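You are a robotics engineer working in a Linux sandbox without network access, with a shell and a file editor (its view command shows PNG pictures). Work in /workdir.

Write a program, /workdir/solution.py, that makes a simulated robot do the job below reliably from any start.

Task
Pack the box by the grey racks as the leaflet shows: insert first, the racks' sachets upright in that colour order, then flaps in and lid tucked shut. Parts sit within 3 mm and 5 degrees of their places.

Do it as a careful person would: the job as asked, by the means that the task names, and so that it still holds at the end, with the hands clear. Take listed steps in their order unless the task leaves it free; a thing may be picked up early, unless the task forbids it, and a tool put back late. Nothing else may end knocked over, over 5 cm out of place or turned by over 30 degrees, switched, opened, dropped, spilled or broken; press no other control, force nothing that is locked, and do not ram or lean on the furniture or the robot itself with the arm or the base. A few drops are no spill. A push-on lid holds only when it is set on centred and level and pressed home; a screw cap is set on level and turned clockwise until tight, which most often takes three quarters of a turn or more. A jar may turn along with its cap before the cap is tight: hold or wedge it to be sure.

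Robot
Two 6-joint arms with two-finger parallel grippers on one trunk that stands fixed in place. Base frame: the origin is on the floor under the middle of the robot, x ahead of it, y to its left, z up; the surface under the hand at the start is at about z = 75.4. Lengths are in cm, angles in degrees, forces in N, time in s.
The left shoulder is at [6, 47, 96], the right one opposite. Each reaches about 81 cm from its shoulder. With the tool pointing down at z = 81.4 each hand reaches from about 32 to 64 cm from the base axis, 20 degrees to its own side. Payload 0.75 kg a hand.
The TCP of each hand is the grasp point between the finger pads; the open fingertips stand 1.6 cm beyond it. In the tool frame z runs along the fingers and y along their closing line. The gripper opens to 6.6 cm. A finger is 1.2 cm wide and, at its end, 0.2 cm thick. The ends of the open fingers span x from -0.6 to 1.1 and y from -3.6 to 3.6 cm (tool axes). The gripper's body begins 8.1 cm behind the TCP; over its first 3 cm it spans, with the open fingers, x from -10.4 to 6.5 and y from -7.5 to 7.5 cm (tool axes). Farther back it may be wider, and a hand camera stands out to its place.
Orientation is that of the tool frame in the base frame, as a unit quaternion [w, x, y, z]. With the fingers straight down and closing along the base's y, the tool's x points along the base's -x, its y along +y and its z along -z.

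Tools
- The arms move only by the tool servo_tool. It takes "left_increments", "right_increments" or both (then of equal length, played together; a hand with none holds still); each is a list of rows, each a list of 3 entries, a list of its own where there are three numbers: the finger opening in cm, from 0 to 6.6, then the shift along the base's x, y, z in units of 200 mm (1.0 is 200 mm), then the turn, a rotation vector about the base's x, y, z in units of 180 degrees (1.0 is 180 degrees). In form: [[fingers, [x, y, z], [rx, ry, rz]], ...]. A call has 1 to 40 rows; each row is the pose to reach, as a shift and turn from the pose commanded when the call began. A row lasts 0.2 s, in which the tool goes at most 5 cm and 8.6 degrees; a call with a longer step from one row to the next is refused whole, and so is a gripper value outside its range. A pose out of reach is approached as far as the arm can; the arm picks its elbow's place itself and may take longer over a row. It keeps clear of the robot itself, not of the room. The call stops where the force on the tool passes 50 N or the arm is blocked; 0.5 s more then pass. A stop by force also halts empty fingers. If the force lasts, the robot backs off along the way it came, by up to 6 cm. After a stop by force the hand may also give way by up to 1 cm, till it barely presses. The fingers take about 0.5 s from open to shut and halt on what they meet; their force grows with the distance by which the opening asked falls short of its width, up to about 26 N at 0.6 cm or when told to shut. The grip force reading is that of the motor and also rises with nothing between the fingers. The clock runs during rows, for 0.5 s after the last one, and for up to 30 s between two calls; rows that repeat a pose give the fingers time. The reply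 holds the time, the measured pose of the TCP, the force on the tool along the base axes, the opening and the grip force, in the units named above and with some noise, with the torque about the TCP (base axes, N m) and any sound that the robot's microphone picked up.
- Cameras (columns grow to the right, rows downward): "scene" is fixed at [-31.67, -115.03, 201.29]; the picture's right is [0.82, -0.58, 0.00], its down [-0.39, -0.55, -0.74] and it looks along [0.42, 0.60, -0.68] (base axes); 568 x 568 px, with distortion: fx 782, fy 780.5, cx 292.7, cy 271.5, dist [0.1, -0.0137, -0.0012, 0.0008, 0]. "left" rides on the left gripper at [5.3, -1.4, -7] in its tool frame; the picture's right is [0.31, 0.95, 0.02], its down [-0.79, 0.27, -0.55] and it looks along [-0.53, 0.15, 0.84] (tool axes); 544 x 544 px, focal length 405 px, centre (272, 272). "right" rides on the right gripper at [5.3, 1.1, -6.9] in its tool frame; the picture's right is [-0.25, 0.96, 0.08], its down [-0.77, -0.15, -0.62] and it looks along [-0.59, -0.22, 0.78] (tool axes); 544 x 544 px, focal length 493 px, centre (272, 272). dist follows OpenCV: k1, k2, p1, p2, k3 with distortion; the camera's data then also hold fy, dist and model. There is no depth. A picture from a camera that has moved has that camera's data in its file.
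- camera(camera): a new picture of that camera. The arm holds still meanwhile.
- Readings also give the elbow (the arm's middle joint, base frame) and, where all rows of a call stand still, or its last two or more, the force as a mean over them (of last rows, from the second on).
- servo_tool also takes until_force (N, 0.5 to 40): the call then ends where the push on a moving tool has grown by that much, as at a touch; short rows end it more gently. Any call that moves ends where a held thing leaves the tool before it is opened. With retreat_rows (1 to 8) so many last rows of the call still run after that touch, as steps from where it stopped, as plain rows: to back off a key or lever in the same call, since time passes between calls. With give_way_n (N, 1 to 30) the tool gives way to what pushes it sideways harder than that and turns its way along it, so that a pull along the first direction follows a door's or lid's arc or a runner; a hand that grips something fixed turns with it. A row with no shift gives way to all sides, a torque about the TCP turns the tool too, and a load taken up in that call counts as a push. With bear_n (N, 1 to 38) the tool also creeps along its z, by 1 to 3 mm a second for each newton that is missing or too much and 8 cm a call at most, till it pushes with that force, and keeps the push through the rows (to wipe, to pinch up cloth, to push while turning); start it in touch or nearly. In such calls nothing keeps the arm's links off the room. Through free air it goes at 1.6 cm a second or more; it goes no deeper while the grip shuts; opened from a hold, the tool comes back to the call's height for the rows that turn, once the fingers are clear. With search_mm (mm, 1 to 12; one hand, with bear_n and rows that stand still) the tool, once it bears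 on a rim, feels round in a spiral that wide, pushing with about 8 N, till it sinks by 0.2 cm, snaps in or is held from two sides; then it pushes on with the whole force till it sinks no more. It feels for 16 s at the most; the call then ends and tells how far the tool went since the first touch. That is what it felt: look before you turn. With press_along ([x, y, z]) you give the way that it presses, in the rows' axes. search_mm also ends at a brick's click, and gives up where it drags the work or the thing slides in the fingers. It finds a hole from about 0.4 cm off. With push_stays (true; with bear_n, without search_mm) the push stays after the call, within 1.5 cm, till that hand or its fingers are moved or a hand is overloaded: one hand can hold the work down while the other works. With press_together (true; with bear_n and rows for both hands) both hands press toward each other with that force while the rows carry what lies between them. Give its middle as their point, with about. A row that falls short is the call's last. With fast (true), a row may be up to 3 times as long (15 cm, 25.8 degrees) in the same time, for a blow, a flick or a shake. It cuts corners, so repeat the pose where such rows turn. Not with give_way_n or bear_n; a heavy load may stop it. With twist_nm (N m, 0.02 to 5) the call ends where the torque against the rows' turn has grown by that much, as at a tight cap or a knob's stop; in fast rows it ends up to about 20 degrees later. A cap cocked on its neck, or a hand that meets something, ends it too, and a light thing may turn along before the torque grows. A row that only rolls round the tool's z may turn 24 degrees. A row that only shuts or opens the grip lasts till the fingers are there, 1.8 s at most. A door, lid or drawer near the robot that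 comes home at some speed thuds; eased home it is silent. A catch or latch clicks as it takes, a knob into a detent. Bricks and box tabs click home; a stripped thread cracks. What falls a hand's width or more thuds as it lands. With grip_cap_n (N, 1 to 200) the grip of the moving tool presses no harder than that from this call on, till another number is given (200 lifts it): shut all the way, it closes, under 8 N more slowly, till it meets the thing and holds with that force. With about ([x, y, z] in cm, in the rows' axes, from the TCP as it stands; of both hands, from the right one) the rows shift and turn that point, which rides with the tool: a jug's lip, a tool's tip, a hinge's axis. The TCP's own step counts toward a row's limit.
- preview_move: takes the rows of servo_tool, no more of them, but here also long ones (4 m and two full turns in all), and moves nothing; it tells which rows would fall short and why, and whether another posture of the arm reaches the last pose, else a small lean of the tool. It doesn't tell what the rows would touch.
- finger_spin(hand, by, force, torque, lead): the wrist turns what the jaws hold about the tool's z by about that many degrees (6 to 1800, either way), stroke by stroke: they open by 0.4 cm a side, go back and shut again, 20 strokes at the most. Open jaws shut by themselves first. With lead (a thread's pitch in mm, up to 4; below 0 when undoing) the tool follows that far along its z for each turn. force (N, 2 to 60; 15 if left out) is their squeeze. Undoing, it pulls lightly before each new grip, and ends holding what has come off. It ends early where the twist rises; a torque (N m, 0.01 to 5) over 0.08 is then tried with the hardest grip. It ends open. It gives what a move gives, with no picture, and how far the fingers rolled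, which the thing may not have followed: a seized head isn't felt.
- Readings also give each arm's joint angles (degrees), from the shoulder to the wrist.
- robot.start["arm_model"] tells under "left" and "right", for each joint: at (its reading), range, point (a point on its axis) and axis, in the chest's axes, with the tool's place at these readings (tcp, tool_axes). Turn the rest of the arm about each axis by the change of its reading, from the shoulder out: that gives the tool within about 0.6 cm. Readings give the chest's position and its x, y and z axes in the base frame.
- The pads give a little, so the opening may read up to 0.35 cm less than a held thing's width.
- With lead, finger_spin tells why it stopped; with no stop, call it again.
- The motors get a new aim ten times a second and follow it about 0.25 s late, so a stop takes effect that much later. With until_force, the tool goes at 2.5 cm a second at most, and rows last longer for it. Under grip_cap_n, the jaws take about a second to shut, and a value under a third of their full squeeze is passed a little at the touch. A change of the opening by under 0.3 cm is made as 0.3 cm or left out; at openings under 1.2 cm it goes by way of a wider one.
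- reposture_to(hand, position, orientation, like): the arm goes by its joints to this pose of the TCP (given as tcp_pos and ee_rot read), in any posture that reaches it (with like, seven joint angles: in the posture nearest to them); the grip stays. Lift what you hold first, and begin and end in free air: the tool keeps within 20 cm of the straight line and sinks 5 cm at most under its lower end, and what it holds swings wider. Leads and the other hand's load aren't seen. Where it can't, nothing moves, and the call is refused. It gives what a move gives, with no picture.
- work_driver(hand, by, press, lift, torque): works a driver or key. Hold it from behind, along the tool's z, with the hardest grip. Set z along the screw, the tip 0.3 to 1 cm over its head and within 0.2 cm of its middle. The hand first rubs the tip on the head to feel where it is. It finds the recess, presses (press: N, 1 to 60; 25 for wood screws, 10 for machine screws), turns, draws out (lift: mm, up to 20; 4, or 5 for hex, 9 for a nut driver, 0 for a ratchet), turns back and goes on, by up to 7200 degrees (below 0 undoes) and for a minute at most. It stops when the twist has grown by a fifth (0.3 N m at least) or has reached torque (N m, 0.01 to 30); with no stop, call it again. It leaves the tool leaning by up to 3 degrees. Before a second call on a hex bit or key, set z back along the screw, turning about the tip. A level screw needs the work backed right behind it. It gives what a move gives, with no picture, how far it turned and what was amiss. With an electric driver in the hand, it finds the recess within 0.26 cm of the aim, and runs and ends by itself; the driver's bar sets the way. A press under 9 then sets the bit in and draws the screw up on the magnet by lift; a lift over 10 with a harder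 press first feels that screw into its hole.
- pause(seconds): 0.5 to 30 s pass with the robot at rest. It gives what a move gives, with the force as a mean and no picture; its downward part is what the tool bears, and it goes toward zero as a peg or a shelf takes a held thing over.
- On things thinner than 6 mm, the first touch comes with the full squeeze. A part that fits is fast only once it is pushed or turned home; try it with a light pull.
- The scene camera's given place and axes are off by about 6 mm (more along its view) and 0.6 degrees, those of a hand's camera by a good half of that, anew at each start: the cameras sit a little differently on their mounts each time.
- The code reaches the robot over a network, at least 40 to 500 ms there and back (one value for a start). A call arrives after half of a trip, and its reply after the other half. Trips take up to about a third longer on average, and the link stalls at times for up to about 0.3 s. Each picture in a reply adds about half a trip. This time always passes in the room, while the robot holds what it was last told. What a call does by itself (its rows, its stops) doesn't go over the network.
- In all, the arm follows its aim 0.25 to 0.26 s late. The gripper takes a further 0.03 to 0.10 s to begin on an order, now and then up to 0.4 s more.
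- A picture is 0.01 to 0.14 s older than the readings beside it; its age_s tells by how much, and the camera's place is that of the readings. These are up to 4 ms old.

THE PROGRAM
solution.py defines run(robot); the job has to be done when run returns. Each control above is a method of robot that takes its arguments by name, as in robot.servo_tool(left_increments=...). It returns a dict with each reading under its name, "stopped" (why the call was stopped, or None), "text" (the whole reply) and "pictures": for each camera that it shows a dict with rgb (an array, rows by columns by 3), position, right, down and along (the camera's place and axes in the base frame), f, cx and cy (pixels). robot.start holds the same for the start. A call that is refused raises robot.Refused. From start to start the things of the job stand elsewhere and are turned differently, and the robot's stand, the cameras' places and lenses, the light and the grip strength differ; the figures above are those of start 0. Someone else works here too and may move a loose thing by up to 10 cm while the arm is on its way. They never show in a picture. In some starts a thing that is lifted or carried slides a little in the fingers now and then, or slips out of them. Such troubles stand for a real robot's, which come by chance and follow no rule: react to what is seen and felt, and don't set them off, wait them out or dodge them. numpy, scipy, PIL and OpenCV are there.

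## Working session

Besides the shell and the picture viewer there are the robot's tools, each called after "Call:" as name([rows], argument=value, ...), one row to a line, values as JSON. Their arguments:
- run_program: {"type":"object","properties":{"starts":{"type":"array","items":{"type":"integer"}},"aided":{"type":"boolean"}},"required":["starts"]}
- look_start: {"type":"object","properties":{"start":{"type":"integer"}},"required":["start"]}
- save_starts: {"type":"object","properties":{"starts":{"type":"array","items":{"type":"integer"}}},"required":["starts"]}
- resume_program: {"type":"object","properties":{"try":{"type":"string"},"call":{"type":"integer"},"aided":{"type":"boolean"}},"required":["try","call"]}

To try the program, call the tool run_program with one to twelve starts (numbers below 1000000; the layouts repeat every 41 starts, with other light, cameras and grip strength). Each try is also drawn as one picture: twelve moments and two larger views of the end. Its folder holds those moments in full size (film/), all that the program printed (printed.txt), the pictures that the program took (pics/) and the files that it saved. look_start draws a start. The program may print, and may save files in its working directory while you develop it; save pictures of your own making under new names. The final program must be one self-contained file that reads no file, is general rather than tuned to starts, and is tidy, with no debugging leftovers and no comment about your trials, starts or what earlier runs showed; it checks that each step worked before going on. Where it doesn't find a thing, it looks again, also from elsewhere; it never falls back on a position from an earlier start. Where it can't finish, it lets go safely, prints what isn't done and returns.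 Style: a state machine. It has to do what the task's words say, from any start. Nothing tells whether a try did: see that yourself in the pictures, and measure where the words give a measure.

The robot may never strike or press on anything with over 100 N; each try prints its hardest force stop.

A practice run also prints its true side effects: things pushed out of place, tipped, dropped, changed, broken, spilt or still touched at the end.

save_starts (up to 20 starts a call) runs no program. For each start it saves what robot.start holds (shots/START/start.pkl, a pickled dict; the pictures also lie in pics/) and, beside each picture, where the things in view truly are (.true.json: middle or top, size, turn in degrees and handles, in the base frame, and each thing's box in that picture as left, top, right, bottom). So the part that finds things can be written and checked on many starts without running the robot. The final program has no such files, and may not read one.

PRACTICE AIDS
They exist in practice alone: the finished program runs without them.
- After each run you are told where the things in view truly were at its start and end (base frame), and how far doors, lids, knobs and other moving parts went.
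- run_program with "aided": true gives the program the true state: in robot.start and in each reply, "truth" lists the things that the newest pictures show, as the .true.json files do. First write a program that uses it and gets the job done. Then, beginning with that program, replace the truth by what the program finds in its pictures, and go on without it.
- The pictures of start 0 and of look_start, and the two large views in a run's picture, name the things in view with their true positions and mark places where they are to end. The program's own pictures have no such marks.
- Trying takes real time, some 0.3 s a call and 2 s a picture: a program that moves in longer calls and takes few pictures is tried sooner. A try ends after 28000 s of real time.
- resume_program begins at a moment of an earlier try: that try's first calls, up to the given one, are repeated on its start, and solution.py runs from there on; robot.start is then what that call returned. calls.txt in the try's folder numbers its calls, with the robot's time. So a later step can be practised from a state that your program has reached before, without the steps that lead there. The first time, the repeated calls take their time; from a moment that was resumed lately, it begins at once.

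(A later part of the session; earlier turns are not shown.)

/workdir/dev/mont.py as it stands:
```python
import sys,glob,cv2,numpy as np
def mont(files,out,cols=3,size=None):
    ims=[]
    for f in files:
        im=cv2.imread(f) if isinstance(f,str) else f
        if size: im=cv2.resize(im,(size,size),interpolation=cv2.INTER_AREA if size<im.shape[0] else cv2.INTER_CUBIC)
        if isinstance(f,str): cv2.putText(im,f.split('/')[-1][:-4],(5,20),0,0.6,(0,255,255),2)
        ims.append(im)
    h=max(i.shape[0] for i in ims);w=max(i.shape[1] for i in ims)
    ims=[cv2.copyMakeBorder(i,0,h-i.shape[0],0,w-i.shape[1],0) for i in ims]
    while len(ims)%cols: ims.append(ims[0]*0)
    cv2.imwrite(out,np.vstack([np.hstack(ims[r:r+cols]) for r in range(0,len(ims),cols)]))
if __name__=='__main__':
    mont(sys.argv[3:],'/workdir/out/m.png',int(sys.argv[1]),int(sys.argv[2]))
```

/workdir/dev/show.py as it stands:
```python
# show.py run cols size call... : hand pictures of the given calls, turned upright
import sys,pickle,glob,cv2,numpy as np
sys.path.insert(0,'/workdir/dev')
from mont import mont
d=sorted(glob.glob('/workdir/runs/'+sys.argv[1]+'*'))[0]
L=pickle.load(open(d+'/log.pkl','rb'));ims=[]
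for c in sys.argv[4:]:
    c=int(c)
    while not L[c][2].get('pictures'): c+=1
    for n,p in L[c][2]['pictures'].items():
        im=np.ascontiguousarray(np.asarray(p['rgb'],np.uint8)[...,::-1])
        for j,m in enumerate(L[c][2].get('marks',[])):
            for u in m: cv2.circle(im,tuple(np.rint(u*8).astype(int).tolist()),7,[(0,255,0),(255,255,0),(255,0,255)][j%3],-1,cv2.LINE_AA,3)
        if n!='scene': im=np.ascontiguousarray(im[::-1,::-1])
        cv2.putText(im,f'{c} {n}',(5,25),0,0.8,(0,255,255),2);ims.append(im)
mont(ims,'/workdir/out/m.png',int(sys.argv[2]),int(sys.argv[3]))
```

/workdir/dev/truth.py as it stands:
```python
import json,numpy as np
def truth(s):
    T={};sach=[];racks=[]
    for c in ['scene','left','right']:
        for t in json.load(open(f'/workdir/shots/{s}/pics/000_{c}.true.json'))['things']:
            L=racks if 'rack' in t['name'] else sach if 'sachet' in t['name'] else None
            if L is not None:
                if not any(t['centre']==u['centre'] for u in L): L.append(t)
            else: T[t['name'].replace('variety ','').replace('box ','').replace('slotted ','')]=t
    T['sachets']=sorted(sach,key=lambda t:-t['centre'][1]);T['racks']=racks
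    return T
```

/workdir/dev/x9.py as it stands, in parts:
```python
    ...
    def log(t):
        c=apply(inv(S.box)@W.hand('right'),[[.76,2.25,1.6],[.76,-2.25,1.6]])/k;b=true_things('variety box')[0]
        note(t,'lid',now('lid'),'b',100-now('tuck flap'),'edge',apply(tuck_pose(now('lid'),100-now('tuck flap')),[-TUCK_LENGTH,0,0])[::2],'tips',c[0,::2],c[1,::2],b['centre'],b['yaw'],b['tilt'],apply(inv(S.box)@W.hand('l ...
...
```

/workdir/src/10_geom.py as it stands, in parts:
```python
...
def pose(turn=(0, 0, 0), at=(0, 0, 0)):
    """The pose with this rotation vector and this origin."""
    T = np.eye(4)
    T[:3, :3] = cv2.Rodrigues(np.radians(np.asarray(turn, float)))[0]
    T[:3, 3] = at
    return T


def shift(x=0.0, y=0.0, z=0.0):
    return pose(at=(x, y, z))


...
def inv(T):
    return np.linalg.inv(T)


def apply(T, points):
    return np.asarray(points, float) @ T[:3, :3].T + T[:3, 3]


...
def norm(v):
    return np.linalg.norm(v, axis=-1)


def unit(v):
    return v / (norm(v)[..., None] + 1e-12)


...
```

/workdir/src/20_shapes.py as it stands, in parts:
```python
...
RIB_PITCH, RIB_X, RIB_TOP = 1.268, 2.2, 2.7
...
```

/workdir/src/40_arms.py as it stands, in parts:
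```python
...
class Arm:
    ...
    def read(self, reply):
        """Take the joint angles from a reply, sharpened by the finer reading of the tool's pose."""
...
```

```bash
cd /workdir && cut -c1-170 runs/037_start25/notes.txt
```

```text
[0 0s] == y
[2 612s] down lid 14.10 b 38.00 edge [-6.42  8.45] tips [-7.22  8.05] [-2.67  8.77] [37.4, -0.2, 79.0] -88.00 0 [ 1.57 13.51] 11.87
[8 619s] stop lid 14.10 b 38.00 edge [-6.42  8.45] tips [-7.26  7.94] [-2.71  8.67] [36.8, -0.4, 79.0] -87.00 0 [6.02 5.88] 5.45
[9 621s] -6.3 7.9 9 lid 14.70 b 38.10 edge [-6.4   8.56] tips [-6.78  7.9 ] [-2.22  8.57] [36.9, -0.2, 79.0] -87.00 0 [6.03 5.96] 5.02
[10 623s] -5.5 7.8 15 lid 18.90 b 78.10 edge [-5.4   8.39] tips [-5.6   7.72] [-1.15  8.91] [37.0, -0.2, 79.0] -87.00 0 [6.08 6.04] 4.59
[11 624s] TEXT ['heard: thud']
[11 624s] -4.8 7.6 18 lid 19.70 b 96.30 edge [-4.81  8.3 ] tips [-4.93  7.65] [-0.54  9.06] [37.0, -0.3, 79.0] -87.00 0 [6.08 6.04] 4.35
[12 626s] -4.8 6.2 27 lid 13.00 b 99.50 edge [-4.82  7.11] tips [-4.58  6.35] [-0.48  8.46] [37.2, -0.3, 79.0] -85.00 0 [6.12 6.1 ] 4.60
[14 628s] -4.8 6.2 21 lid 13.40 b 98.90 edge [-4.83  7.18] tips [-4.8   6.42] [-0.5   8.07] [37.1, -0.3, 79.0] -86.00 0 [6.05 6.12] 4.38
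[15 630s] -4.8 6.2 15 lid 11.00 b 100.40 edge [-4.79  6.76] tips [-4.98  6.6 ] [-0.53  7.79] [37.1, -0.2, 79.0] -86.00 0 [6.04 6.12] 4.20
[16 631s] -4.9 6.3 9 lid 5.90 b 94.60 edge [-4.95  5.87] tips [-5.18  6.59] [-0.62  7.31] [37.1, -0.2, 79.0] -86.00 0 [6.03 6.13] 4.03
[17 633s] -5.0 7.0 0 lid 4.20 b 93.40 edge [-4.96  5.57] tips [-5.3   7.16] [-0.69  7.14] [37.1, -0.2, 79.0] -86.00 0 [6.03 6.13] 2.22
[18 634s] -5.6 7.1 -3 lid 3.60 b 93.10 edge [-4.96  5.46] tips [-5.58  7.37] [-0.98  7.12] [36.9, -0.3, 79.0] -86.00 0 [6.03 6.13] 1.81
[19 636s] -7.0 10.0 0 lid 3.50 b 93.00 edge [-4.96  5.44] tips [-6.83 10.07] [-2.22 10.07] [36.9, -0.3, 79.0] -86.00 0 [6.02 6.13] 4.46
[20 636s] end lid 3.50 b 93.00 edge [-4.96  5.44] tips [-6.83 10.07] [-2.22 10.07] [36.9, -0.3, 79.0] -86.00 0 [6.02 6.13] 4.46
[21 636s] s (-0.13 -0.26 -7) (-0.03 -0.43 -10) (0.10 -0.20 -5) (-0.09 -0.35 -8) (-0.17 -0.21 -1) (0.24 -0.30 -8) (0.27 -0.06 3) (0.08 -0.11 2) (0.19 -0.08 5)
[21 636s] == done
[21 636s] real 88.29 cpu 0.27
```

```bash
cd /workdir && cut -c1-150 runs/019_start25/notes.txt | head -16; cat dev/plantest.py; cat dev/lib.py; ls shots | wc -l
```

```text
[0 0s] == x
[2 561s] TEXT ['heard: thud']
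[3 561s] flap down lef -0.0 lid 115.3 rig 118.0 tuc 62.0 ([37.5, -0.5, 79.0], -89.0, 0) [-0.83  6.56] [-0.83  6.56] [-7.4, 11.9, 4.2] [7.1, 7.7, 2.8]
[7 574s] TEXT ['heard: thud']
[8 574s] flap down lef 42.2 lid 115.3 rig -0.0 tuc 62.0 ([37.6, -0.4, 79.0], -89.0, 0) [-2.97  6.79] [-2.96  6.8 ] [-12.7, 5.7, 1.1] [-5.8, -11.8, 6.5
[10 577s] hook lef 42.2 lid 74.5 rig -0.0 tuc 62.0 ([37.6, -0.3, 79.0], -90.0, 0) [-2.39 10.4 ] [ 4.33 10.42] [12.4, -10.0, -4.7] [-6.0, -11.8, 5.4]
[12 582s] TEXT ['heard: thud']
[13 582s] W down lef -0.0 lid 70.7 rig -0.0 tuc 62.0 ([37.6, -0.3, 79.0], -89.0, 0) [-1.35  6.64] [4.64 9.7 ] [2.3, -2.1, 6.2] [-4.8, -10.5, 6.2]
[14 585s] TEXT ['heard: thud']
[15 586s] TEXT ['heard: thud']
[16 586s] W 5.0 lef -0.0 lid 52.5 rig -0.0 tuc 62.0 ([37.5, -0.3, 79.0], -89.0, 0) [-1.34  6.72] [2.86 9.8 ] [8.4, -12.1, -4.8] [-4.8, -11.0, 6.6]
[19 591s] W 4.0 lef 2.4 lid 37.5 rig 14.1 tuc 62.0 ([37.4, -0.2, 79.0], -88.0, 0) [-1.36  6.78] [1.95 9.11] [0.9, -1.5, 4.1] [-1.8, -0.5, -9.1]
[21 594s] over lef 1.9 lid 34.1 rig 12.6 tuc 62.0 ([37.4, -0.2, 79.0], -88.0, 0) [-1.37  6.78] [1.94 9.1 ] [0.6, -1.3, 3.0] [2.0, 3.4, 5.1]
[24 599s] out lef 12.6 lid 34.1 rig 12.6 tuc 62.0 ([37.4, -0.2, 79.0], -88.0, 0) [-0.84 13.17] [ 3.2  13.13] [-11.1, 5.9, 1.9] [2.3, 3.6, 5.9]
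[26 601s] low lef 1.9 lid 3.3 rig 1.9 tuc 62.0 ([37.4, -0.2, 79.0], -88.0, 0) [-0.86 13.18] [ 3.19 13.14] [-11.9, 6.0, 1.4] [0.7, 3.4, 4.9]
[28 604s] free lef 9.9 lid 27.4 rig 9.9 tuc 62.0 ([37.4, -0.2, 79.0], -88.0, 0) [-0.86 13.18] [ 3.19 13.14] [-11.5, 5.5, 2.7] [-1.9, -0.7, -8.0]
exec(open('/workdir/dev/lib.py').read())
from multiprocessing import Pool
import time
ORDER=['orange','yellow','green','red','purple']
def one(s):
    t0=time.time();T=truth(s);S=T['sachets']
    if len(S)<10: return None
    st=start(s);arms={h:Arm(st,h) for h in HANDS};b=T['box'];k=b['size'][0]/14;z=b['centre'][2]-3.3*k
    B=pose((0,0,b['yaw']+90),b['centre'][:2]+[z]);I=pose((0,0,wrap(T['insert']['yaw']+90+20,180)-20),T['insert']['centre'][:2]+[z])
    stand=[block(I,[-5,-6.8,0],[5,6.8,12])];moves=[('left',I@shift(z=2.7),shift(z=2.8))];used=set();R=[]
    for h,g in zip(HANDS,(S[:5],S[5:])):
        c=np.array([t['centre'] for t in g]);d=np.median(-np.diff(c,axis=0),0);Rk=pose((0,0,np.degrees(np.arctan2(-d[0],d[1]))),[*c.mean(0)[:2],z]);R.append(Rk)
        l=apply(inv(Rk),c);stand.append(block(Rk,[l[:,0].min()-4.7,-7.8*k,0],[l[:,0].max()+4.7,7.8*k,16]))
        for t,p in zip(g,l):
            slot=2*ORDER.index(NAME[t['name'].split()[0]]);slot+=slot in used;used.add(slot)
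            moves.append((h,Rk@shift(p[0],p[1],6.7*k),scaled(box_seat(slot),k)))
    lf=T.get('leaflet') or (survey(s)[2]['leaflet'] if s in SURVEYED else None)
    Lf,kl=(pose((0,0,lf['yaw']+90),lf['centre'][:2]+[z])@shift(-lf['size'][1]/2),lf['size'][0]/42.4) if lf else (shift(*(R[1][:3,3]+[9,-11,0])),1)
    leaf=block(Lf@rot_y(15),[0,-21.2*kl,0],[4,21.2*kl,30.6*kl])
    P=Planner(arms,k,leaf,stand,min(r[0,3] for r in R)-4)
    r=P.place_for(B,moves);G=r[1][-1] if r else B
    pc=[P.pitch_for(h,a,G@t,G) for h,a,t in moves]
    sl=min(arms[h].slack_in_reach(tips_at(G@t,0,p[0],-9)) for (h,a,t),p in zip(moves,pc))
    return '%d (%.0f %.0f %.0f)>(%.0f %.0f %.0f) %s p%d c%.1f sl%.1f room%.1f slide%.1f'%(s,*B[:2,3],yaw_of(B),*G[:2,3],yaw_of(G),r and r[0][0],max(p[0] for p in pc),max(p[1] for p in pc),sl,clearance(placed(G,box_balls(k)),P.standing),P.slide(B,G)[2] if r else 0)
print(*filter(None,Pool(2).map(one,range(40))),sep='\n')
import glob,pickle,sys
sys.path.insert(0,'/workdir/dev')
for _f in sorted(glob.glob('/workdir/src/*.py')): exec(compile(open(_f).read(),_f,'exec'))
from truth import truth
from mont import mont
np.set_printoptions(precision=2,suppress=True,linewidth=200)
def start(s): return pickle.load(open(f'/workdir/shots/{s}/start.pkl','rb'))
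def log(run): return pickle.load(open(sorted(glob.glob('/workdir/runs/'+run))[0]+'/log.pkl','rb'))
class _Fake:
    def __init__(s,L): s.start=L[0][2];s.Refused=RuntimeError
    def camera(s,camera): return s.reply
def survey(s):
    """rig, {(hand,tag):picture}, truth"""
    L=log(f'011_start{s}');f=_Fake(L);rig=Rig(f);P={}
    for n,k,r in L[1:]:
        if n=='servo_tool':
            for a in rig.arms.values(): a.read(r)
        elif 'tag' in r: f.reply=r;P[k['camera'],r['tag']]=rig.look(k['camera'])
    al=[t for _,_,r in L for t in r.get('truth',[])]
    get=lambda n:sorted({tuple(np.round(np.array(t['centre'])/2)):t for t in al[::-1] if t['name'].endswith(n)}.values(),key=lambda t:-t['centre'][1])
    b=get('variety box')[0];k=b['size'][0]/14;z=b['foot_top_z'][0]
    ps=lambda t,p=180:pose((0,0,wrap(t['yaw']+90,p)),t['centre'][:2]+[z])
    T={'k':k,'z':z,'box':ps(b,360),'insert':ps(get('insert')[0]),'left rack':ps(get('rack')[0]),'right rack':ps(get('rack')[-1]),'sachets':get('sachet'),'leaflet':(get('leaflet')+[None])[0]}
    return rig,P,T
SURVEYED=[0,3,4,12,14,15,26,28,29,36]
def bgr(p): return np.ascontiguousarray(p.rgb.clip(0,255).astype(np.uint8)[...,::-1])
def draw(p,shape=None,T=None,im=None,col=(0,255,0),z=1):
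    if im is None: im=cv2.resize(bgr(p),None,fx=z,fy=z,interpolation=cv2.INTER_CUBIC)
    z=im.shape[0]/544
    if shape is not None:
        for u in p.outline(shape,T)[1]: cv2.circle(im,tuple(np.rint(((u+.5)*z-.5)*8).astype(int).tolist()),8,col,-1,cv2.LINE_AA,3)
    return im
def up(im,text=''):
    im=np.ascontiguousarray(im[::-1,::-1]);cv2.putText(im,str(text),(5,25),0,.8,(0,255,255),2);return im
NAME={'orange':'orange','lemon':'yellow','apple':'green','berry':'red','grape':'purple'}
_c=[[x,0,z] for x,z in((-SACHET_X,0),(SACHET_X,0),(SACHET_X,-5.9),(-SACHET_X,-5.9))];SACH=Shape([[_c[i],_c[(i+1)%4]] for i in range(4)],step=.3)
40
```

```bash
cd /workdir && python3 - <<'EOF'
import pickle
L=pickle.load(open('runs/037_start25/log.pkl','rb'))
for t in L[-2][2]['truth']:
    if t['name'] in('variety box','variety box lid','variety box tuck flap','slotted insert') : print(t)
print([t for t in L[-2][2]['truth'] if 'sachet' in t['name']][0])
print({k:v for k,v in L[11][2].items() if k not in('truth','pictures','text')})
EOF
```

```text
{'name': 'variety box', 'centre': [36.9, -0.3, 79.0], 'size': [13.7, 10.2, 6.5], 'yaw': -86.0, 'tilt': 0, 'foot_top_z': [75.8, 82.2]}
{'name': 'variety box tuck flap', 'centre': [32.1, -0.7, 82.0], 'handles': [[32.0, -0.7, 81.4]], 'moves': 'turns', 'axis': [-0.06, 1.0, 0.0], 'pivot': [32.1, -0.7, 83.0], 'now': 7.0, 'shut_open': [10.0, 80.0]}
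{'name': 'variety box lid', 'centre': [37.0, -0.3, 82.7], 'handles': [[32.1, -0.7, 83.0]], 'moves': 'turns', 'axis': [-0.06, 1.0, 0.0], 'pivot': [42.0, 0.0, 82.4], 'now': 3.5, 'shut_open': [0.0, 115.0]}
{'name': 'orange sachet', 'centre': [36.6, 3.6, 79.0], 'corners': [[32.1, 3.9, 76.2], [32.2, 2.8, 81.9], [41.2, 3.3, 81.7], [41.0, 4.3, 76.2]], 'top_z': 81.9}
{'stopped': None, 'time_s': 624.1, 'left_tcp_pos': [42.84, 1.71, 83.11], 'left_ee_rot': [0.318, 0.577, 0.719, -0.219], 'left_wrist_force': [12.5, -10.3, -7.5], 'left_moment': [0.08, -0.13, 0.04], 'left_gripper_width': 0.0, 'left_grip_force': 23.1, 'left_joint angles': [44.1, 36.6, 0.0, 93.7, 69.0, 21.8, -93.2], 'left_elbow': [22.31, 31.18, 116.51], 'right_tcp_pos': [34.46, -2.28, 85.45], 'right_ee_rot': [-0.238, 0.732, -0.637, -0.042], 'right_wrist_force': [1.5, 0.9, 4.6], 'right_moment': [-0.18, 0.21, 0.03], 'right_gripper_width': 4.52, 'right_grip_force': 1.0, 'right_joint angles': [57.2, 26.9, 0.0, 97.5, 1.7, 27.8, -42.0], 'right_elbow': [16.19, -31.11, 120.12], "right joints allow a turn about the tool's z of": [210.0, -130.0], 'chest position': [-0.02, 0.02, 96.01], 'chest axes': [[1.0, 0.0, 0.0], [0.0, 1.0, 0.0], [0.0, 0.0, 1.0]], 'heard': 'thud'}
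```

```bash
cd /workdir && cat > dev/an3.py <<'EOF'
exec(open('/workdir/dev/lib.py').read())
run=sys.argv[1];L=log(run+'*');S=pickle.load(open(glob.glob('runs/'+run+'*')[0]+'/snaps.pkl','rb'))
cs=sorted(S);slot=0;last={}
def things(c):
    out={}
    for t in L[c][2].get('truth',[]): out.setdefault(t['name'].split()[-1],[]).append(t)
    return out
for a,b in zip(cs,cs[1:]):
    if S[a][0]!='set_sachet': continue
    row=[]
    for c in range(a,b+2):
        t=things(c);last.update(t)
        if 'sachet' not in t: continue
        bx=last['box'][0];k=bx['size'][0]/14;B=pose((0,0,bx['yaw']+90),bx['centre'])@shift(0,(4.5-slot)*RIB_PITCH*k,-3.3*k)
        s=min((apply(inv(B),q['corners']) for q in t['sachet']),key=lambda c:norm(c.mean(0)[:2]))
        if norm(s.mean(0)[:2])>.8: continue
        s=s[np.argsort(s[:,2])];txt='z%.1f x%.2f b%.2f t%.2f'%(s[:2,2].mean(),s[:,0].mean(),s[:2,1].mean(),s[2:,1].mean())
        if not row or row[-1]!=txt: row.append(txt)
    print(slot,'LR'['right_increments' in L[a+1][1]],' | '.join(row[-5:]));slot+=1
EOF
python3 dev/an3.py 012; grep -E "pitch" runs/012_start25/notes.txt | cut -c1-60
```

```text
0 L z5.8 x-0.10 b-0.18 t0.07 | z2.4 x-0.10 b-0.13 t-0.03 | z2.0 x-0.10 b0.02 t0.02 | z0.4 x-0.05 b0.12 t-0.13 | z0.4 x-0.05 b0.12 t-0.08
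1 R z6.4 x-0.20 b0.01 t-0.39 | z2.2 x-0.12 b-0.04 t-0.19 | z2.1 x0.03 b0.01 t-0.34 | z1.0 x0.05 b-0.14 t-0.14 | z2.1 x0.08 b0.01 t-0.34
2 L z3.5 x0.08 b-0.15 t0.40 | z6.5 x0.08 b-0.15 t-0.00 | z0.5 x0.18 b-0.10 t0.30 | z0.4 x0.20 b-0.10 t0.30 | z0.4 x0.20 b-0.10 t0.40
3 R z3.0 x-0.05 b-0.76 t-0.26 | z2.9 x0.13 b-0.81 t-0.36 | z2.9 x-0.03 b-0.81 t-0.21 | z1.5 x-0.05 b-0.11 t-0.11 | z0.4 x-0.03 b-0.26 t0.09
4 L z5.3 x0.10 b-0.12 t-0.12 | z0.5 x-0.10 b-0.22 t0.23 | z0.4 x-0.13 b-0.22 t0.28 | z0.4 x-0.13 b-0.22 t0.38 | z0.4 x-0.15 b-0.22 t0.38
5 L z3.1 x-0.15 b0.12 t-0.33 | z3.0 x-0.22 b0.32 t-0.18 | z3.2 x0.12 b0.27 t-0.28 | z0.4 x0.30 b0.22 t-0.43 | z0.4 x0.27 b0.27 t-0.48
6 R z3.0 x0.08 b-0.54 t-0.54 | z2.9 x0.03 b-0.49 t-0.64 | z2.9 x0.15 b-0.59 t-0.54 | z0.4 x0.32 b0.06 t-0.49 | z0.4 x0.30 b0.11 t-0.64
7 R z3.6 x-0.08 b0.45 t-0.15 | z3.4 x0.10 b0.50 t-0.15 | z0.7 x0.13 b0.10 t-0.30 | z0.4 x0.03 b0.10 t-0.30 | z0.4 x0.05 b0.10 t-0.30
8 L z3.5 x0.03 b-0.41 t0.04 | z1.2 x0.18 b-0.46 t0.19 | z0.4 x0.20 b-0.46 t0.24 | z0.4 x0.20 b-0.46 t0.19 | z0.4 x0.20 b-0.46 t0.24
9 R z3.4 x-0.05 b0.58 t0.08 | z2.3 x-0.22 b0.03 t0.03 | z0.4 x-0.25 b-0.21 t0.24 | z0.4 x-0.25 b-0.26 t0.34 | z0.4 x-0.25 b-0.26 t0.39
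[97 152s]   pitch 20 width 0.08
[122 188s]   pitch 25 width 0.15
[150 232s]   pitch 20 width 0.19
[177 272s]   pitch 20 width 0.19
[203 314s]   pitch 20 width 0.19
[233 359s]   pitch 20 width 0.23
[262 400s]   pitch 20 width 0.11
[289 442s]   pitch 20 width 0.23
[313 479s]   pitch 25 width 0.23
[343 523s]   pitch 20 width 0.19
```

```bash
cd /workdir && cat > dev/an4.py <<'EOF'
exec(open('/workdir/dev/lib.py').read())
run=sys.argv[1];L=log(run+'*');S=pickle.load(open(glob.glob('runs/'+run+'*')[0]+'/snaps.pkl','rb'))
for c in sorted(S):
    if S[c][0] not in('next_part','done'): continue
    T=L[c][2].get('truth',[]);bx=[t for t in T if t['name']=='variety box']
    if not bx: continue
    bx=bx[0];k=bx['size'][0]/14;B=pose((0,0,bx['yaw']+90),bx['centre'])@shift(0,0,-3.3*k);row=['    -     ']*10
    for t in T:
        if t['name'].endswith('sachet'):
            s=apply(inv(B),t['corners']);s=s[np.argsort(s[:,2])];m=apply(inv(B),t['centre']);i=int(round(4.5-m[1]/RIB_PITCH/k))
            if 0<=i<10 and abs(m[0])<2: y=(4.5-i)*RIB_PITCH*k;row[i]='%3d%4d%4d'%(100*(s[:2,1].mean()-y),100*(m[1]-y),100*(s[2:,1].mean()-y))
    print(c,'|'.join(row))
for t in L[0][2]['truth']:
    if t['name'].endswith('sachet'):
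        s=np.array(t['corners']);n=unit(np.cross(s[2]-s[0],s[3]-s[1]));print('rack lean %.1f bow %.2f'%(np.degrees(np.arcsin(n[2])),(t['centre']-s.mean(0))@n),end='; ')
EOF
python3 dev/an4.py 012; python3 dev/show.py 012 3 520 362 364 246 252 253 276
```

```text
364  21 -18 -43|  5 -34 -94|  0 -20 -35|-10 -35 -80|-21 -21 -26|  6 -18 -48|-27 -14 -26|-14  -9  15|-41  -5  23|-26  -1  38
rack lean 10.3 bow 0.47; rack lean 5.6 bow 0.19; rack lean 1.1 bow -0.00; rack lean 5.1 bow 0.21; rack lean 7.6 bow 0.29; rack lean 6.2 bow 0.24; rack lean 5.2 bow 0.21; rack lean 5.2 bow 0.21; rack lean 5.2 bow 0.21; rack lean 5.1 bow 0.16; Traceback (most recent call last):
  File "/workdir/dev/show.py", line 9, in <module>
    while not L[c][2].get('pictures'): c+=1
              ~^^^
IndexError: list index out of range
```

View /workdir/out/m.png

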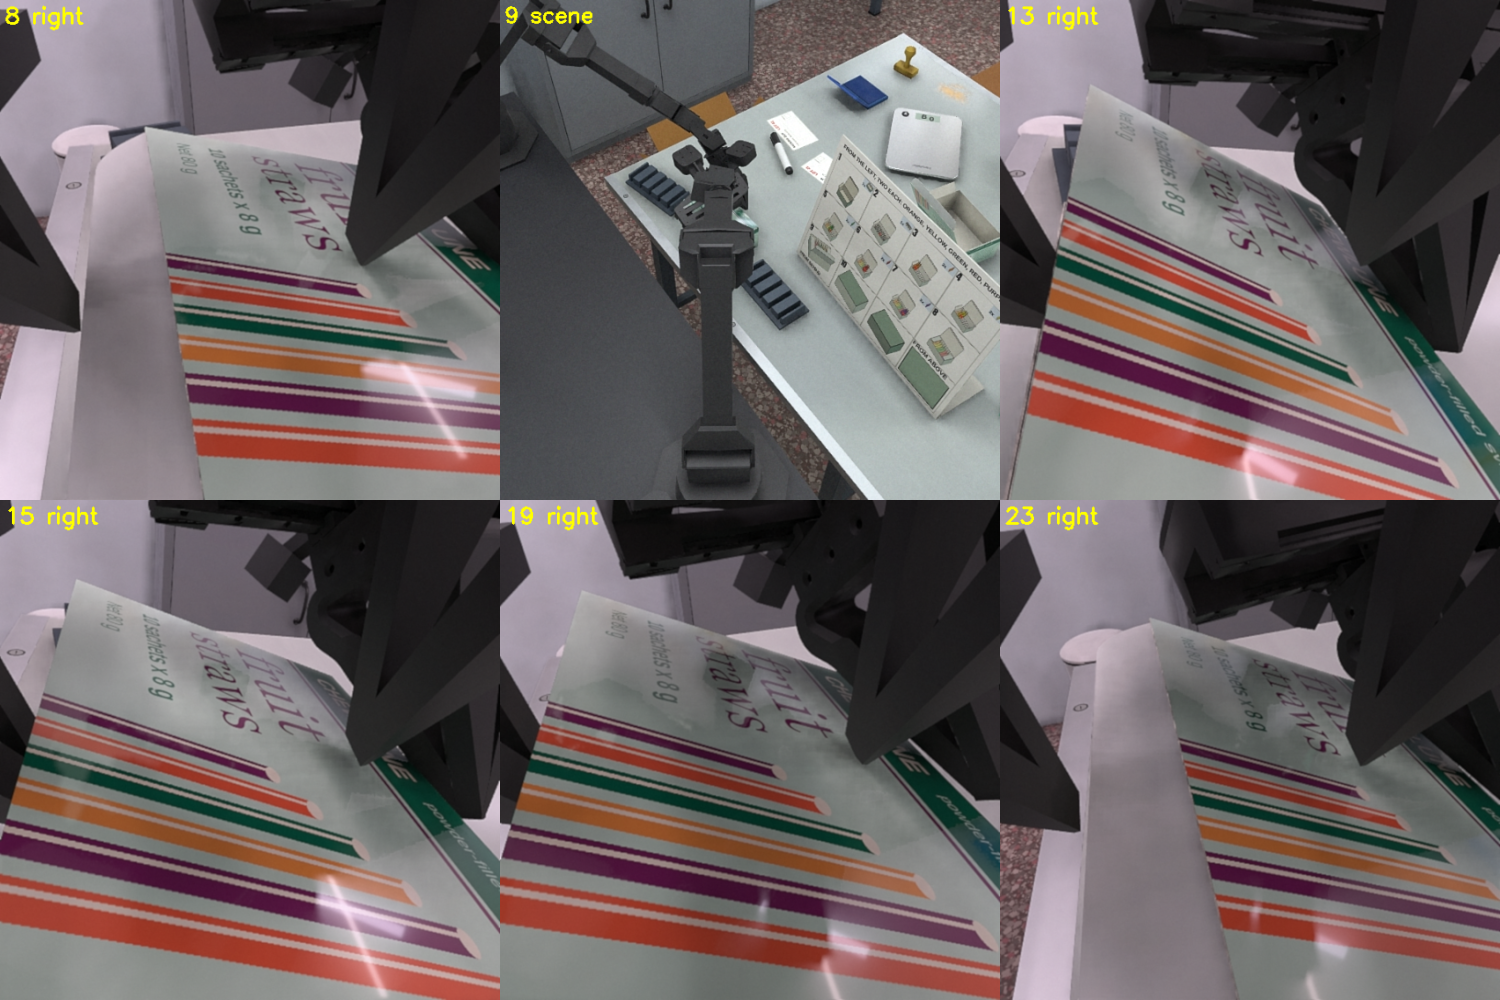

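```bash
cd /workdir && grep -E "^\[(24[0-9]|25[0-9]|36[0-9])" runs/012_start25/notes.txt | cut -c1-110; python3 dev/show.py 012 2 760 361 239 241 247
```

```text
[248 376s]   CMP sachet mine [ 0.18 -0.53  3.4 ] true-mine [ 0.12 -0.17 -0.07]
[251 381s] == check_sachet 5 left
[252 381s]   measure box right 0.87 352 [-0.01 -0.    0.   -0.02  0.12  0.11] -> [37.92  0.06  0.43] z 75.78 k
[252 381s]   seated 0.54 [ 0.3  -0.34  0.   -0.    0.   -0.  ]
[252 381s]   CMP sachet mine [-0.02 -0.55  3.08] true-mine [ 0.32 -0.15  0.15]
[252 381s] == take_sachet 6 right
[255 387s]   sight 0.64 [ 0.  0.  0. -0. -0. -2.]
[257 390s]   sight 0.56 [ 0.    0.08  0.   -0.    0.    1.  ]
[360 544s]   measure box left 0.86 172 [-0.11 -0.23  0.04 -0.22  0.14  0.47] -> [37.9  -0.02  0.68] z 75.76 k 
[360 544s]   seated 0.59 [ 0.46  0.33  0.   -0.   -0.    0.  ]
[360 544s]   CMP sachet mine [-0.03 -5.51  3.08] true-mine [-0.27 -0.09  0.15]
[360 544s] == fold_flaps
[363 550s]   measure box left 0.85 346 [ 0.12 -0.18 -0.01 -0.08 -0.06  0.27] -> [37.92 -0.07  0.81] z 75.75 k 
[364 554s] == done
[364 554s] real 920.83 cpu 19.67
```

View /workdir/out/m.png

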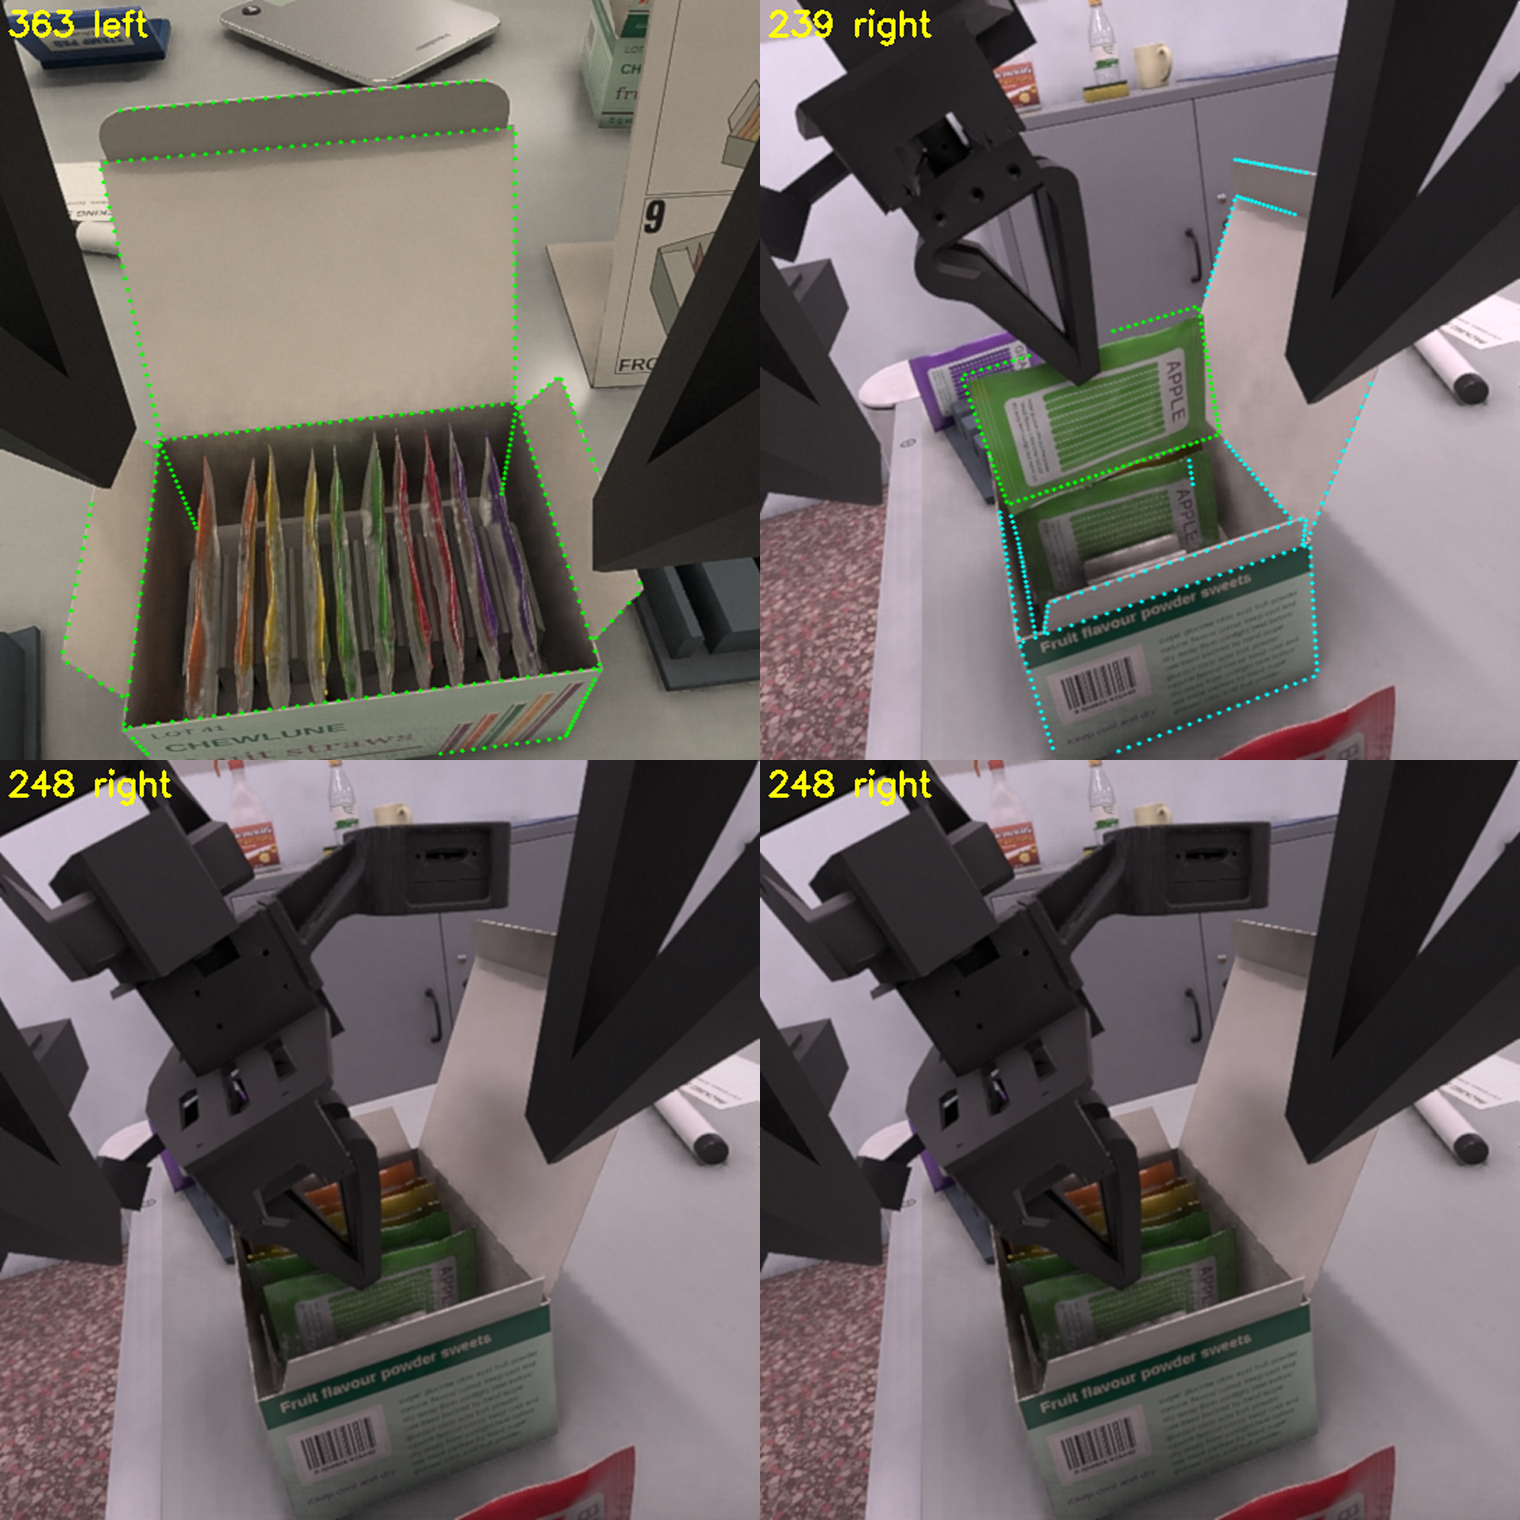

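```bash
cd /workdir && ls start0/pics shots/25/pics; python3 - <<'EOF'
import json,glob
names=set()
for f in glob.glob('shots/*/pics/*.true.json'):
    d=json.load(open(f))
    for t in (d if isinstance(d,list) else d.get('things',[])): names.add((t['name'],tuple(k for k in t if k not in('name','centre','size','yaw','tilt','foot_top_z','box_px','box'))))
print([n for n in sorted(names) if n[1]]); print(type(d), d.keys() if isinstance(d,dict) else '')
EOF
python3 - <<'EOF'
exec(open('/workdir/dev/lib.py').read())
L=log('012*')
for c in (0,30,40,45,90):
    while not any(t['name'].endswith('sachet') for t in L[c][2].get('truth',[])): c+=1
    out=[]
    for t in sorted(L[c][2]['truth'],key=lambda t:-t['centre'][1]):
        if t['name'].endswith('sachet'):
            s=np.array(t['corners']);s=s[np.argsort(s[:,2])];d=unit((s[0]-s[1])*np.sign(s[0,0]-s[1,0]));n=np.cross([0,0,1],d)
            out.append('y%.0f: %s'%(t['centre'][1],(s-t['centre'])@n))
    print(c,*out[:6])
EOF
```

```text
shots/25/pics:
000_left.json
000_left.png
000_left.true.json
000_right.json
000_right.png
000_right.true.json
000_scene.json
000_scene.png
000_scene.true.json

start0/pics:
000_left.json
000_left.png
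000_right.json
000_right.png
000_scene.json
000_scene.png
[('apple sachet', ('corners', 'top_z')), ('berry sachet', ('corners', 'top_z')), ('grape sachet', ('corners', 'top_z')), ('lemon sachet', ('corners', 'top_z')), ('orange sachet', ('corners', 'top_z')), ('variety box left dust flap', ('handles', 'moves', 'axis', 'pivot', 'now', 'shut_open')), ('variety box lid', ('handles', 'moves', 'axis', 'pivot', 'now', 'shut_open')), ('variety box right dust flap', ('handles', 'moves', 'axis', 'pivot', 'now', 'shut_open')), ('variety box tuck flap', ('handles', 'moves', 'axis', 'pivot', 'now', 'shut_open'))]
<class 'dict'> dict_keys(['time_s', 'things'])
0 y25: [-0.07 -0.07  0.05  0.05] y22: [-0.1 -0.1 -0.   0. ] y19: [ 0.05  0.05 -0.05 -0.05] y16: [ 0.1   0.1   0.   -0.02] y13: [-0.1 -0.1  0.1  0. ] y-13: [-0.05 -0.05  0.05  0.05]
30 y25: [-0.07 -0.07  0.05  0.05] y22: [-0.1 -0.1 -0.   0. ] y19: [ 0.05  0.05 -0.05 -0.05] y16: [ 0.1   0.1   0.   -0.02] y13: [-0.1 -0.1  0.1  0. ] y-13: [-0.05 -0.05  0.05  0.05]
40 y25: [-0.07 -0.07  0.05  0.05] y22: [-0.1 -0.1 -0.   0. ] y19: [ 0.05  0.05 -0.05 -0.05] y16: [ 0.1   0.1   0.   -0.02] y13: [-0.1 -0.1  0.1  0. ] y-13: [-0.05 -0.05  0.05  0.05]
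45 y25: [-0.07 -0.07  0.05  0.05] y22: [-0.1 -0.1 -0.   0. ] y19: [ 0.05  0.05 -0.05 -0.05] y16: [ 0.1   0.1   0.   -0.02] y13: [-0.1 -0.1  0.1  0. ] y-13: [-0.05 -0.05  0.05  0.05]
90 y25: [-0.07 -0.07  0.05  0.05] y22: [-0.1 -0.1 -0.   0. ] y19: [ 0.05  0.05 -0.05 -0.05] y16: [ 0.1   0.1   0.   -0.02] y13: [-0.1 -0.1  0.1  0. ] y-13: [-0.05 -0.05  0.05  0.05]
```

View /workdir/start0/pics/000_left.png

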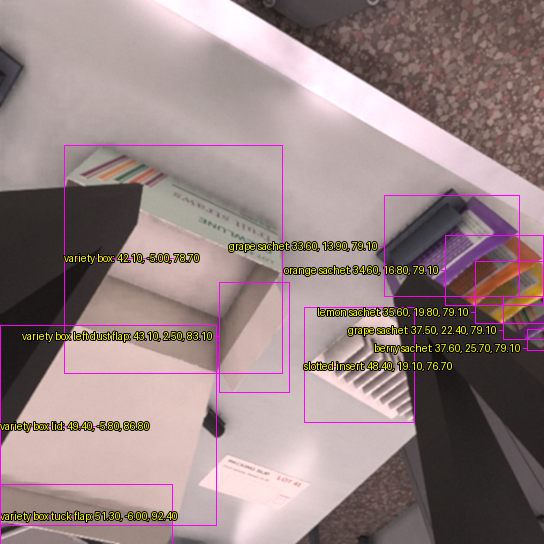

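```bash
cd /workdir && cat > dev/an4.py <<'EOF'
exec(open('/workdir/dev/lib.py').read())
run=sys.argv[1];L=log(run+'*');prev=np.full((10,2),np.nan);last={}
for c,(n,kw,r) in enumerate(L):
    T=r.get('truth',[]);last.update({t['name']:t for t in T})
    if 'variety box' not in last or 'slotted insert' not in last: continue
    bx=last['variety box'];k=bx['size'][0]/14;B=pose((0,0,bx['yaw']+90),bx['centre'])@shift(0,0,-3.3*k);now=prev.copy()
    for t in T:
        if t['name'].endswith('sachet'):
            s=apply(inv(B),t['corners']);s=s[np.argsort(s[:,2])];m=apply(inv(B),t['centre']);i=int(round(4.5-m[1]/RIB_PITCH/k))
            if 0<=i<10 and abs(m[0])<2 and m[2]<3.6: y=(4.5-i)*RIB_PITCH*k;now[i]=s[:2,1].mean()-y,s[2:,1].mean()-y
    if np.abs(np.nan_to_num(now,nan=9)-np.nan_to_num(prev,nan=9)).max()>.17:
        prev=now;print(c,n[:3],list(kw)[0][:1],bx['centre'][1],last['slotted insert']['centre'][1],'|'.join('%3d%4d'%tuple(100*v) for v in now if v[0]==v[0]))
EOF
python3 dev/an4.py 012
```

```text
107 ser l -0.3 -0.4 -13  -3
110 ser l -0.1 -0.2  11 -13
132 ser r -0.1 -0.2 -28  61| -4 -19
162 ser l -0.1 -0.1 -13  71|  5   0|-10  29
164 ser l -0.1 -0.1 -13  71|-14  35|-10  29
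188 ser r -0.1 -0.1 -13  71|-14  30|-10  39|-11 -11
190 ser r -0.1 -0.1 -13  71|-14  20|-10  44|-26   8
215 ser l -0.1 -0.1 -13  71|-14  20|-10  44|-21   8|-22  22
217 ser l -0.1 -0.1 -13  71|-14  20|-10  44|-21  33|-22  27
219 ser l -0.1 -0.1 -13  71|-14  20|-10  44|-21   8|-22  37
247 ser l -0.1 -0.1 -13  71| -9  25| -5  44|-21   8|-17  37| 22 -42
274 ser r -0.1 -0.3 -38  56|-34   5|-30  29|-46 -11|-42  22|  7 -42|  6 -48
276 ser r -0.2 -0.3 -28  66|-24  15|-20  49|-36  -1|-32  32|  2   7| 11 -63
296 ser r -0.1 -0.3 -38  56|-34   5|-30  39|-46 -11|-42  22|-12  -2|-38  -3
298 ser r -0.1 -0.3 -38  56|-34   5|-30  39|-46 -11|-42  22|-12  -2|-33  -3| 10 -29
329 ser l -0.1 -0.3 -38  56|-34   5|-30  39|-46 -11|-42  22|-12  -2|-33  -3|-19  45|-45  24
357 ser r -0.4 -0.5  21 -43| 15 -94|  9 -30|-10 -80|-21 -21| 11 -48|-27 -21|-14  20|-41  28|-21  23
```

```bash
cd /workdir && python3 - <<'EOF'
exec(open('/workdir/dev/lib.py').read())
L=log('012*')
for c in (107,109,110,112,131,132,355,356,357):
    r=L[c][2];T=r['truth']
    print(c,r.get('heard'),[(t['centre'],t['yaw'],t['tilt']) for t in T if t['name'] in('variety box','slotted insert')])
    s=[t for t in T if t['name']=='orange sachet' and 4.5<t['centre'][1]<6.5]
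    if s: print('    ',s[0]['centre'],s[0]['corners'])
print([ (c,r['heard']) for c,(n,k,r) in enumerate(L) if r.get('heard')])
EOF
python3 - <<'EOF'
exec(open('/workdir/dev/lib.py').read())
L=log('012*');ims=[]
for c in (238,268,363):
    while not L[c][2].get('pictures'): c+=1
    p=list(L[c][2]['pictures'].values())[0];im=np.asarray(p['rgb'],np.uint8)[::-1,::-1,::-1]
    if c==363: im=im[270:540,120:390]
    ims.append(np.ascontiguousarray(im))
c=103
while not L[c][2].get('pictures'): c+=1
ims.append(np.ascontiguousarray(np.asarray(list(L[c][2]['pictures'].values())[0]['rgb'],np.uint8)[::-1,::-1,::-1]))
mont(ims[:3],'/workdir/out/m.png',3,600)
EOF
```

```text
107 None [([37.5, -0.3, 79.0], -90.0, 0), ([37.4, -0.4, 77.3], -91.0, 0)]
     [37.4, 5.2, 79.2] [[32.9, 5.2, 80.8], [41.9, 5.0, 79.9], [42.0, 5.3, 76.5], [32.8, 5.3, 82.0]]
109 None [([37.6, -0.2, 79.2], -90.0, 1), ([37.5, -0.3, 77.4], -91.0, 1)]
     [37.5, 5.3, 79.1] [[33.0, 5.3, 80.8], [42.0, 5.3, 79.7], [42.0, 5.5, 82.0], [33.0, 5.5, 76.2]]
110 None [([37.5, -0.1, 79.0], -90.0, 0), ([37.4, -0.2, 77.3], -90.0, 0)]
     [37.4, 5.4, 79.0] [[32.9, 5.4, 81.9], [42.0, 5.3, 80.8], [42.0, 5.6, 76.2], [32.9, 5.6, 76.2]]
112 None [([37.5, -0.1, 79.0], -90.0, 0), ([37.4, -0.2, 77.3], -90.0, 0)]
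     [37.4, 5.4, 79.0] [[32.9, 5.4, 81.9], [42.0, 5.4, 80.8], [42.0, 5.6, 76.2], [32.9, 5.6, 76.2]]
131 None [([37.5, -0.1, 79.0], -90.0, 0), ([37.4, -0.2, 77.3], -90.0, 0)]
     [37.4, 5.4, 79.0] [[32.9, 5.4, 81.9], [42.0, 5.4, 80.8], [42.0, 5.6, 76.2], [32.9, 5.6, 76.2]]
132 None [([37.5, -0.1, 79.0], -90.0, 0), ([37.4, -0.2, 77.3], -90.0, 0)]
     [37.4, 5.6, 79.0] [[32.9, 6.1, 81.9], [32.9, 5.2, 76.2], [42.0, 5.2, 76.2], [42.0, 6.1, 81.9]]
355 None [([37.5, -0.1, 79.0], -90.0, 0), ([37.4, -0.3, 77.3], -90.0, 0)]
     [37.4, 5.6, 79.0] [[32.9, 6.0, 81.9], [32.9, 5.1, 76.2], [41.9, 5.2, 76.2], [41.9, 6.1, 81.9]]
356 None [([37.5, -0.1, 79.0], -90.0, 0), ([37.4, -0.3, 77.3], -90.0, 0)]
     [37.4, 5.6, 79.0] [[32.9, 6.0, 81.9], [32.9, 5.1, 76.2], [41.9, 5.2, 76.2], [41.9, 6.1, 81.9]]
357 None [([37.4, -0.4, 79.0], -89.0, 0), ([37.3, -0.5, 77.3], -89.0, 0)]
     [37.2, 5.0, 79.0] [[32.7, 5.3, 76.2], [32.7, 4.6, 81.9], [41.7, 4.9, 81.9], [41.7, 5.5, 76.2]]
[]
```

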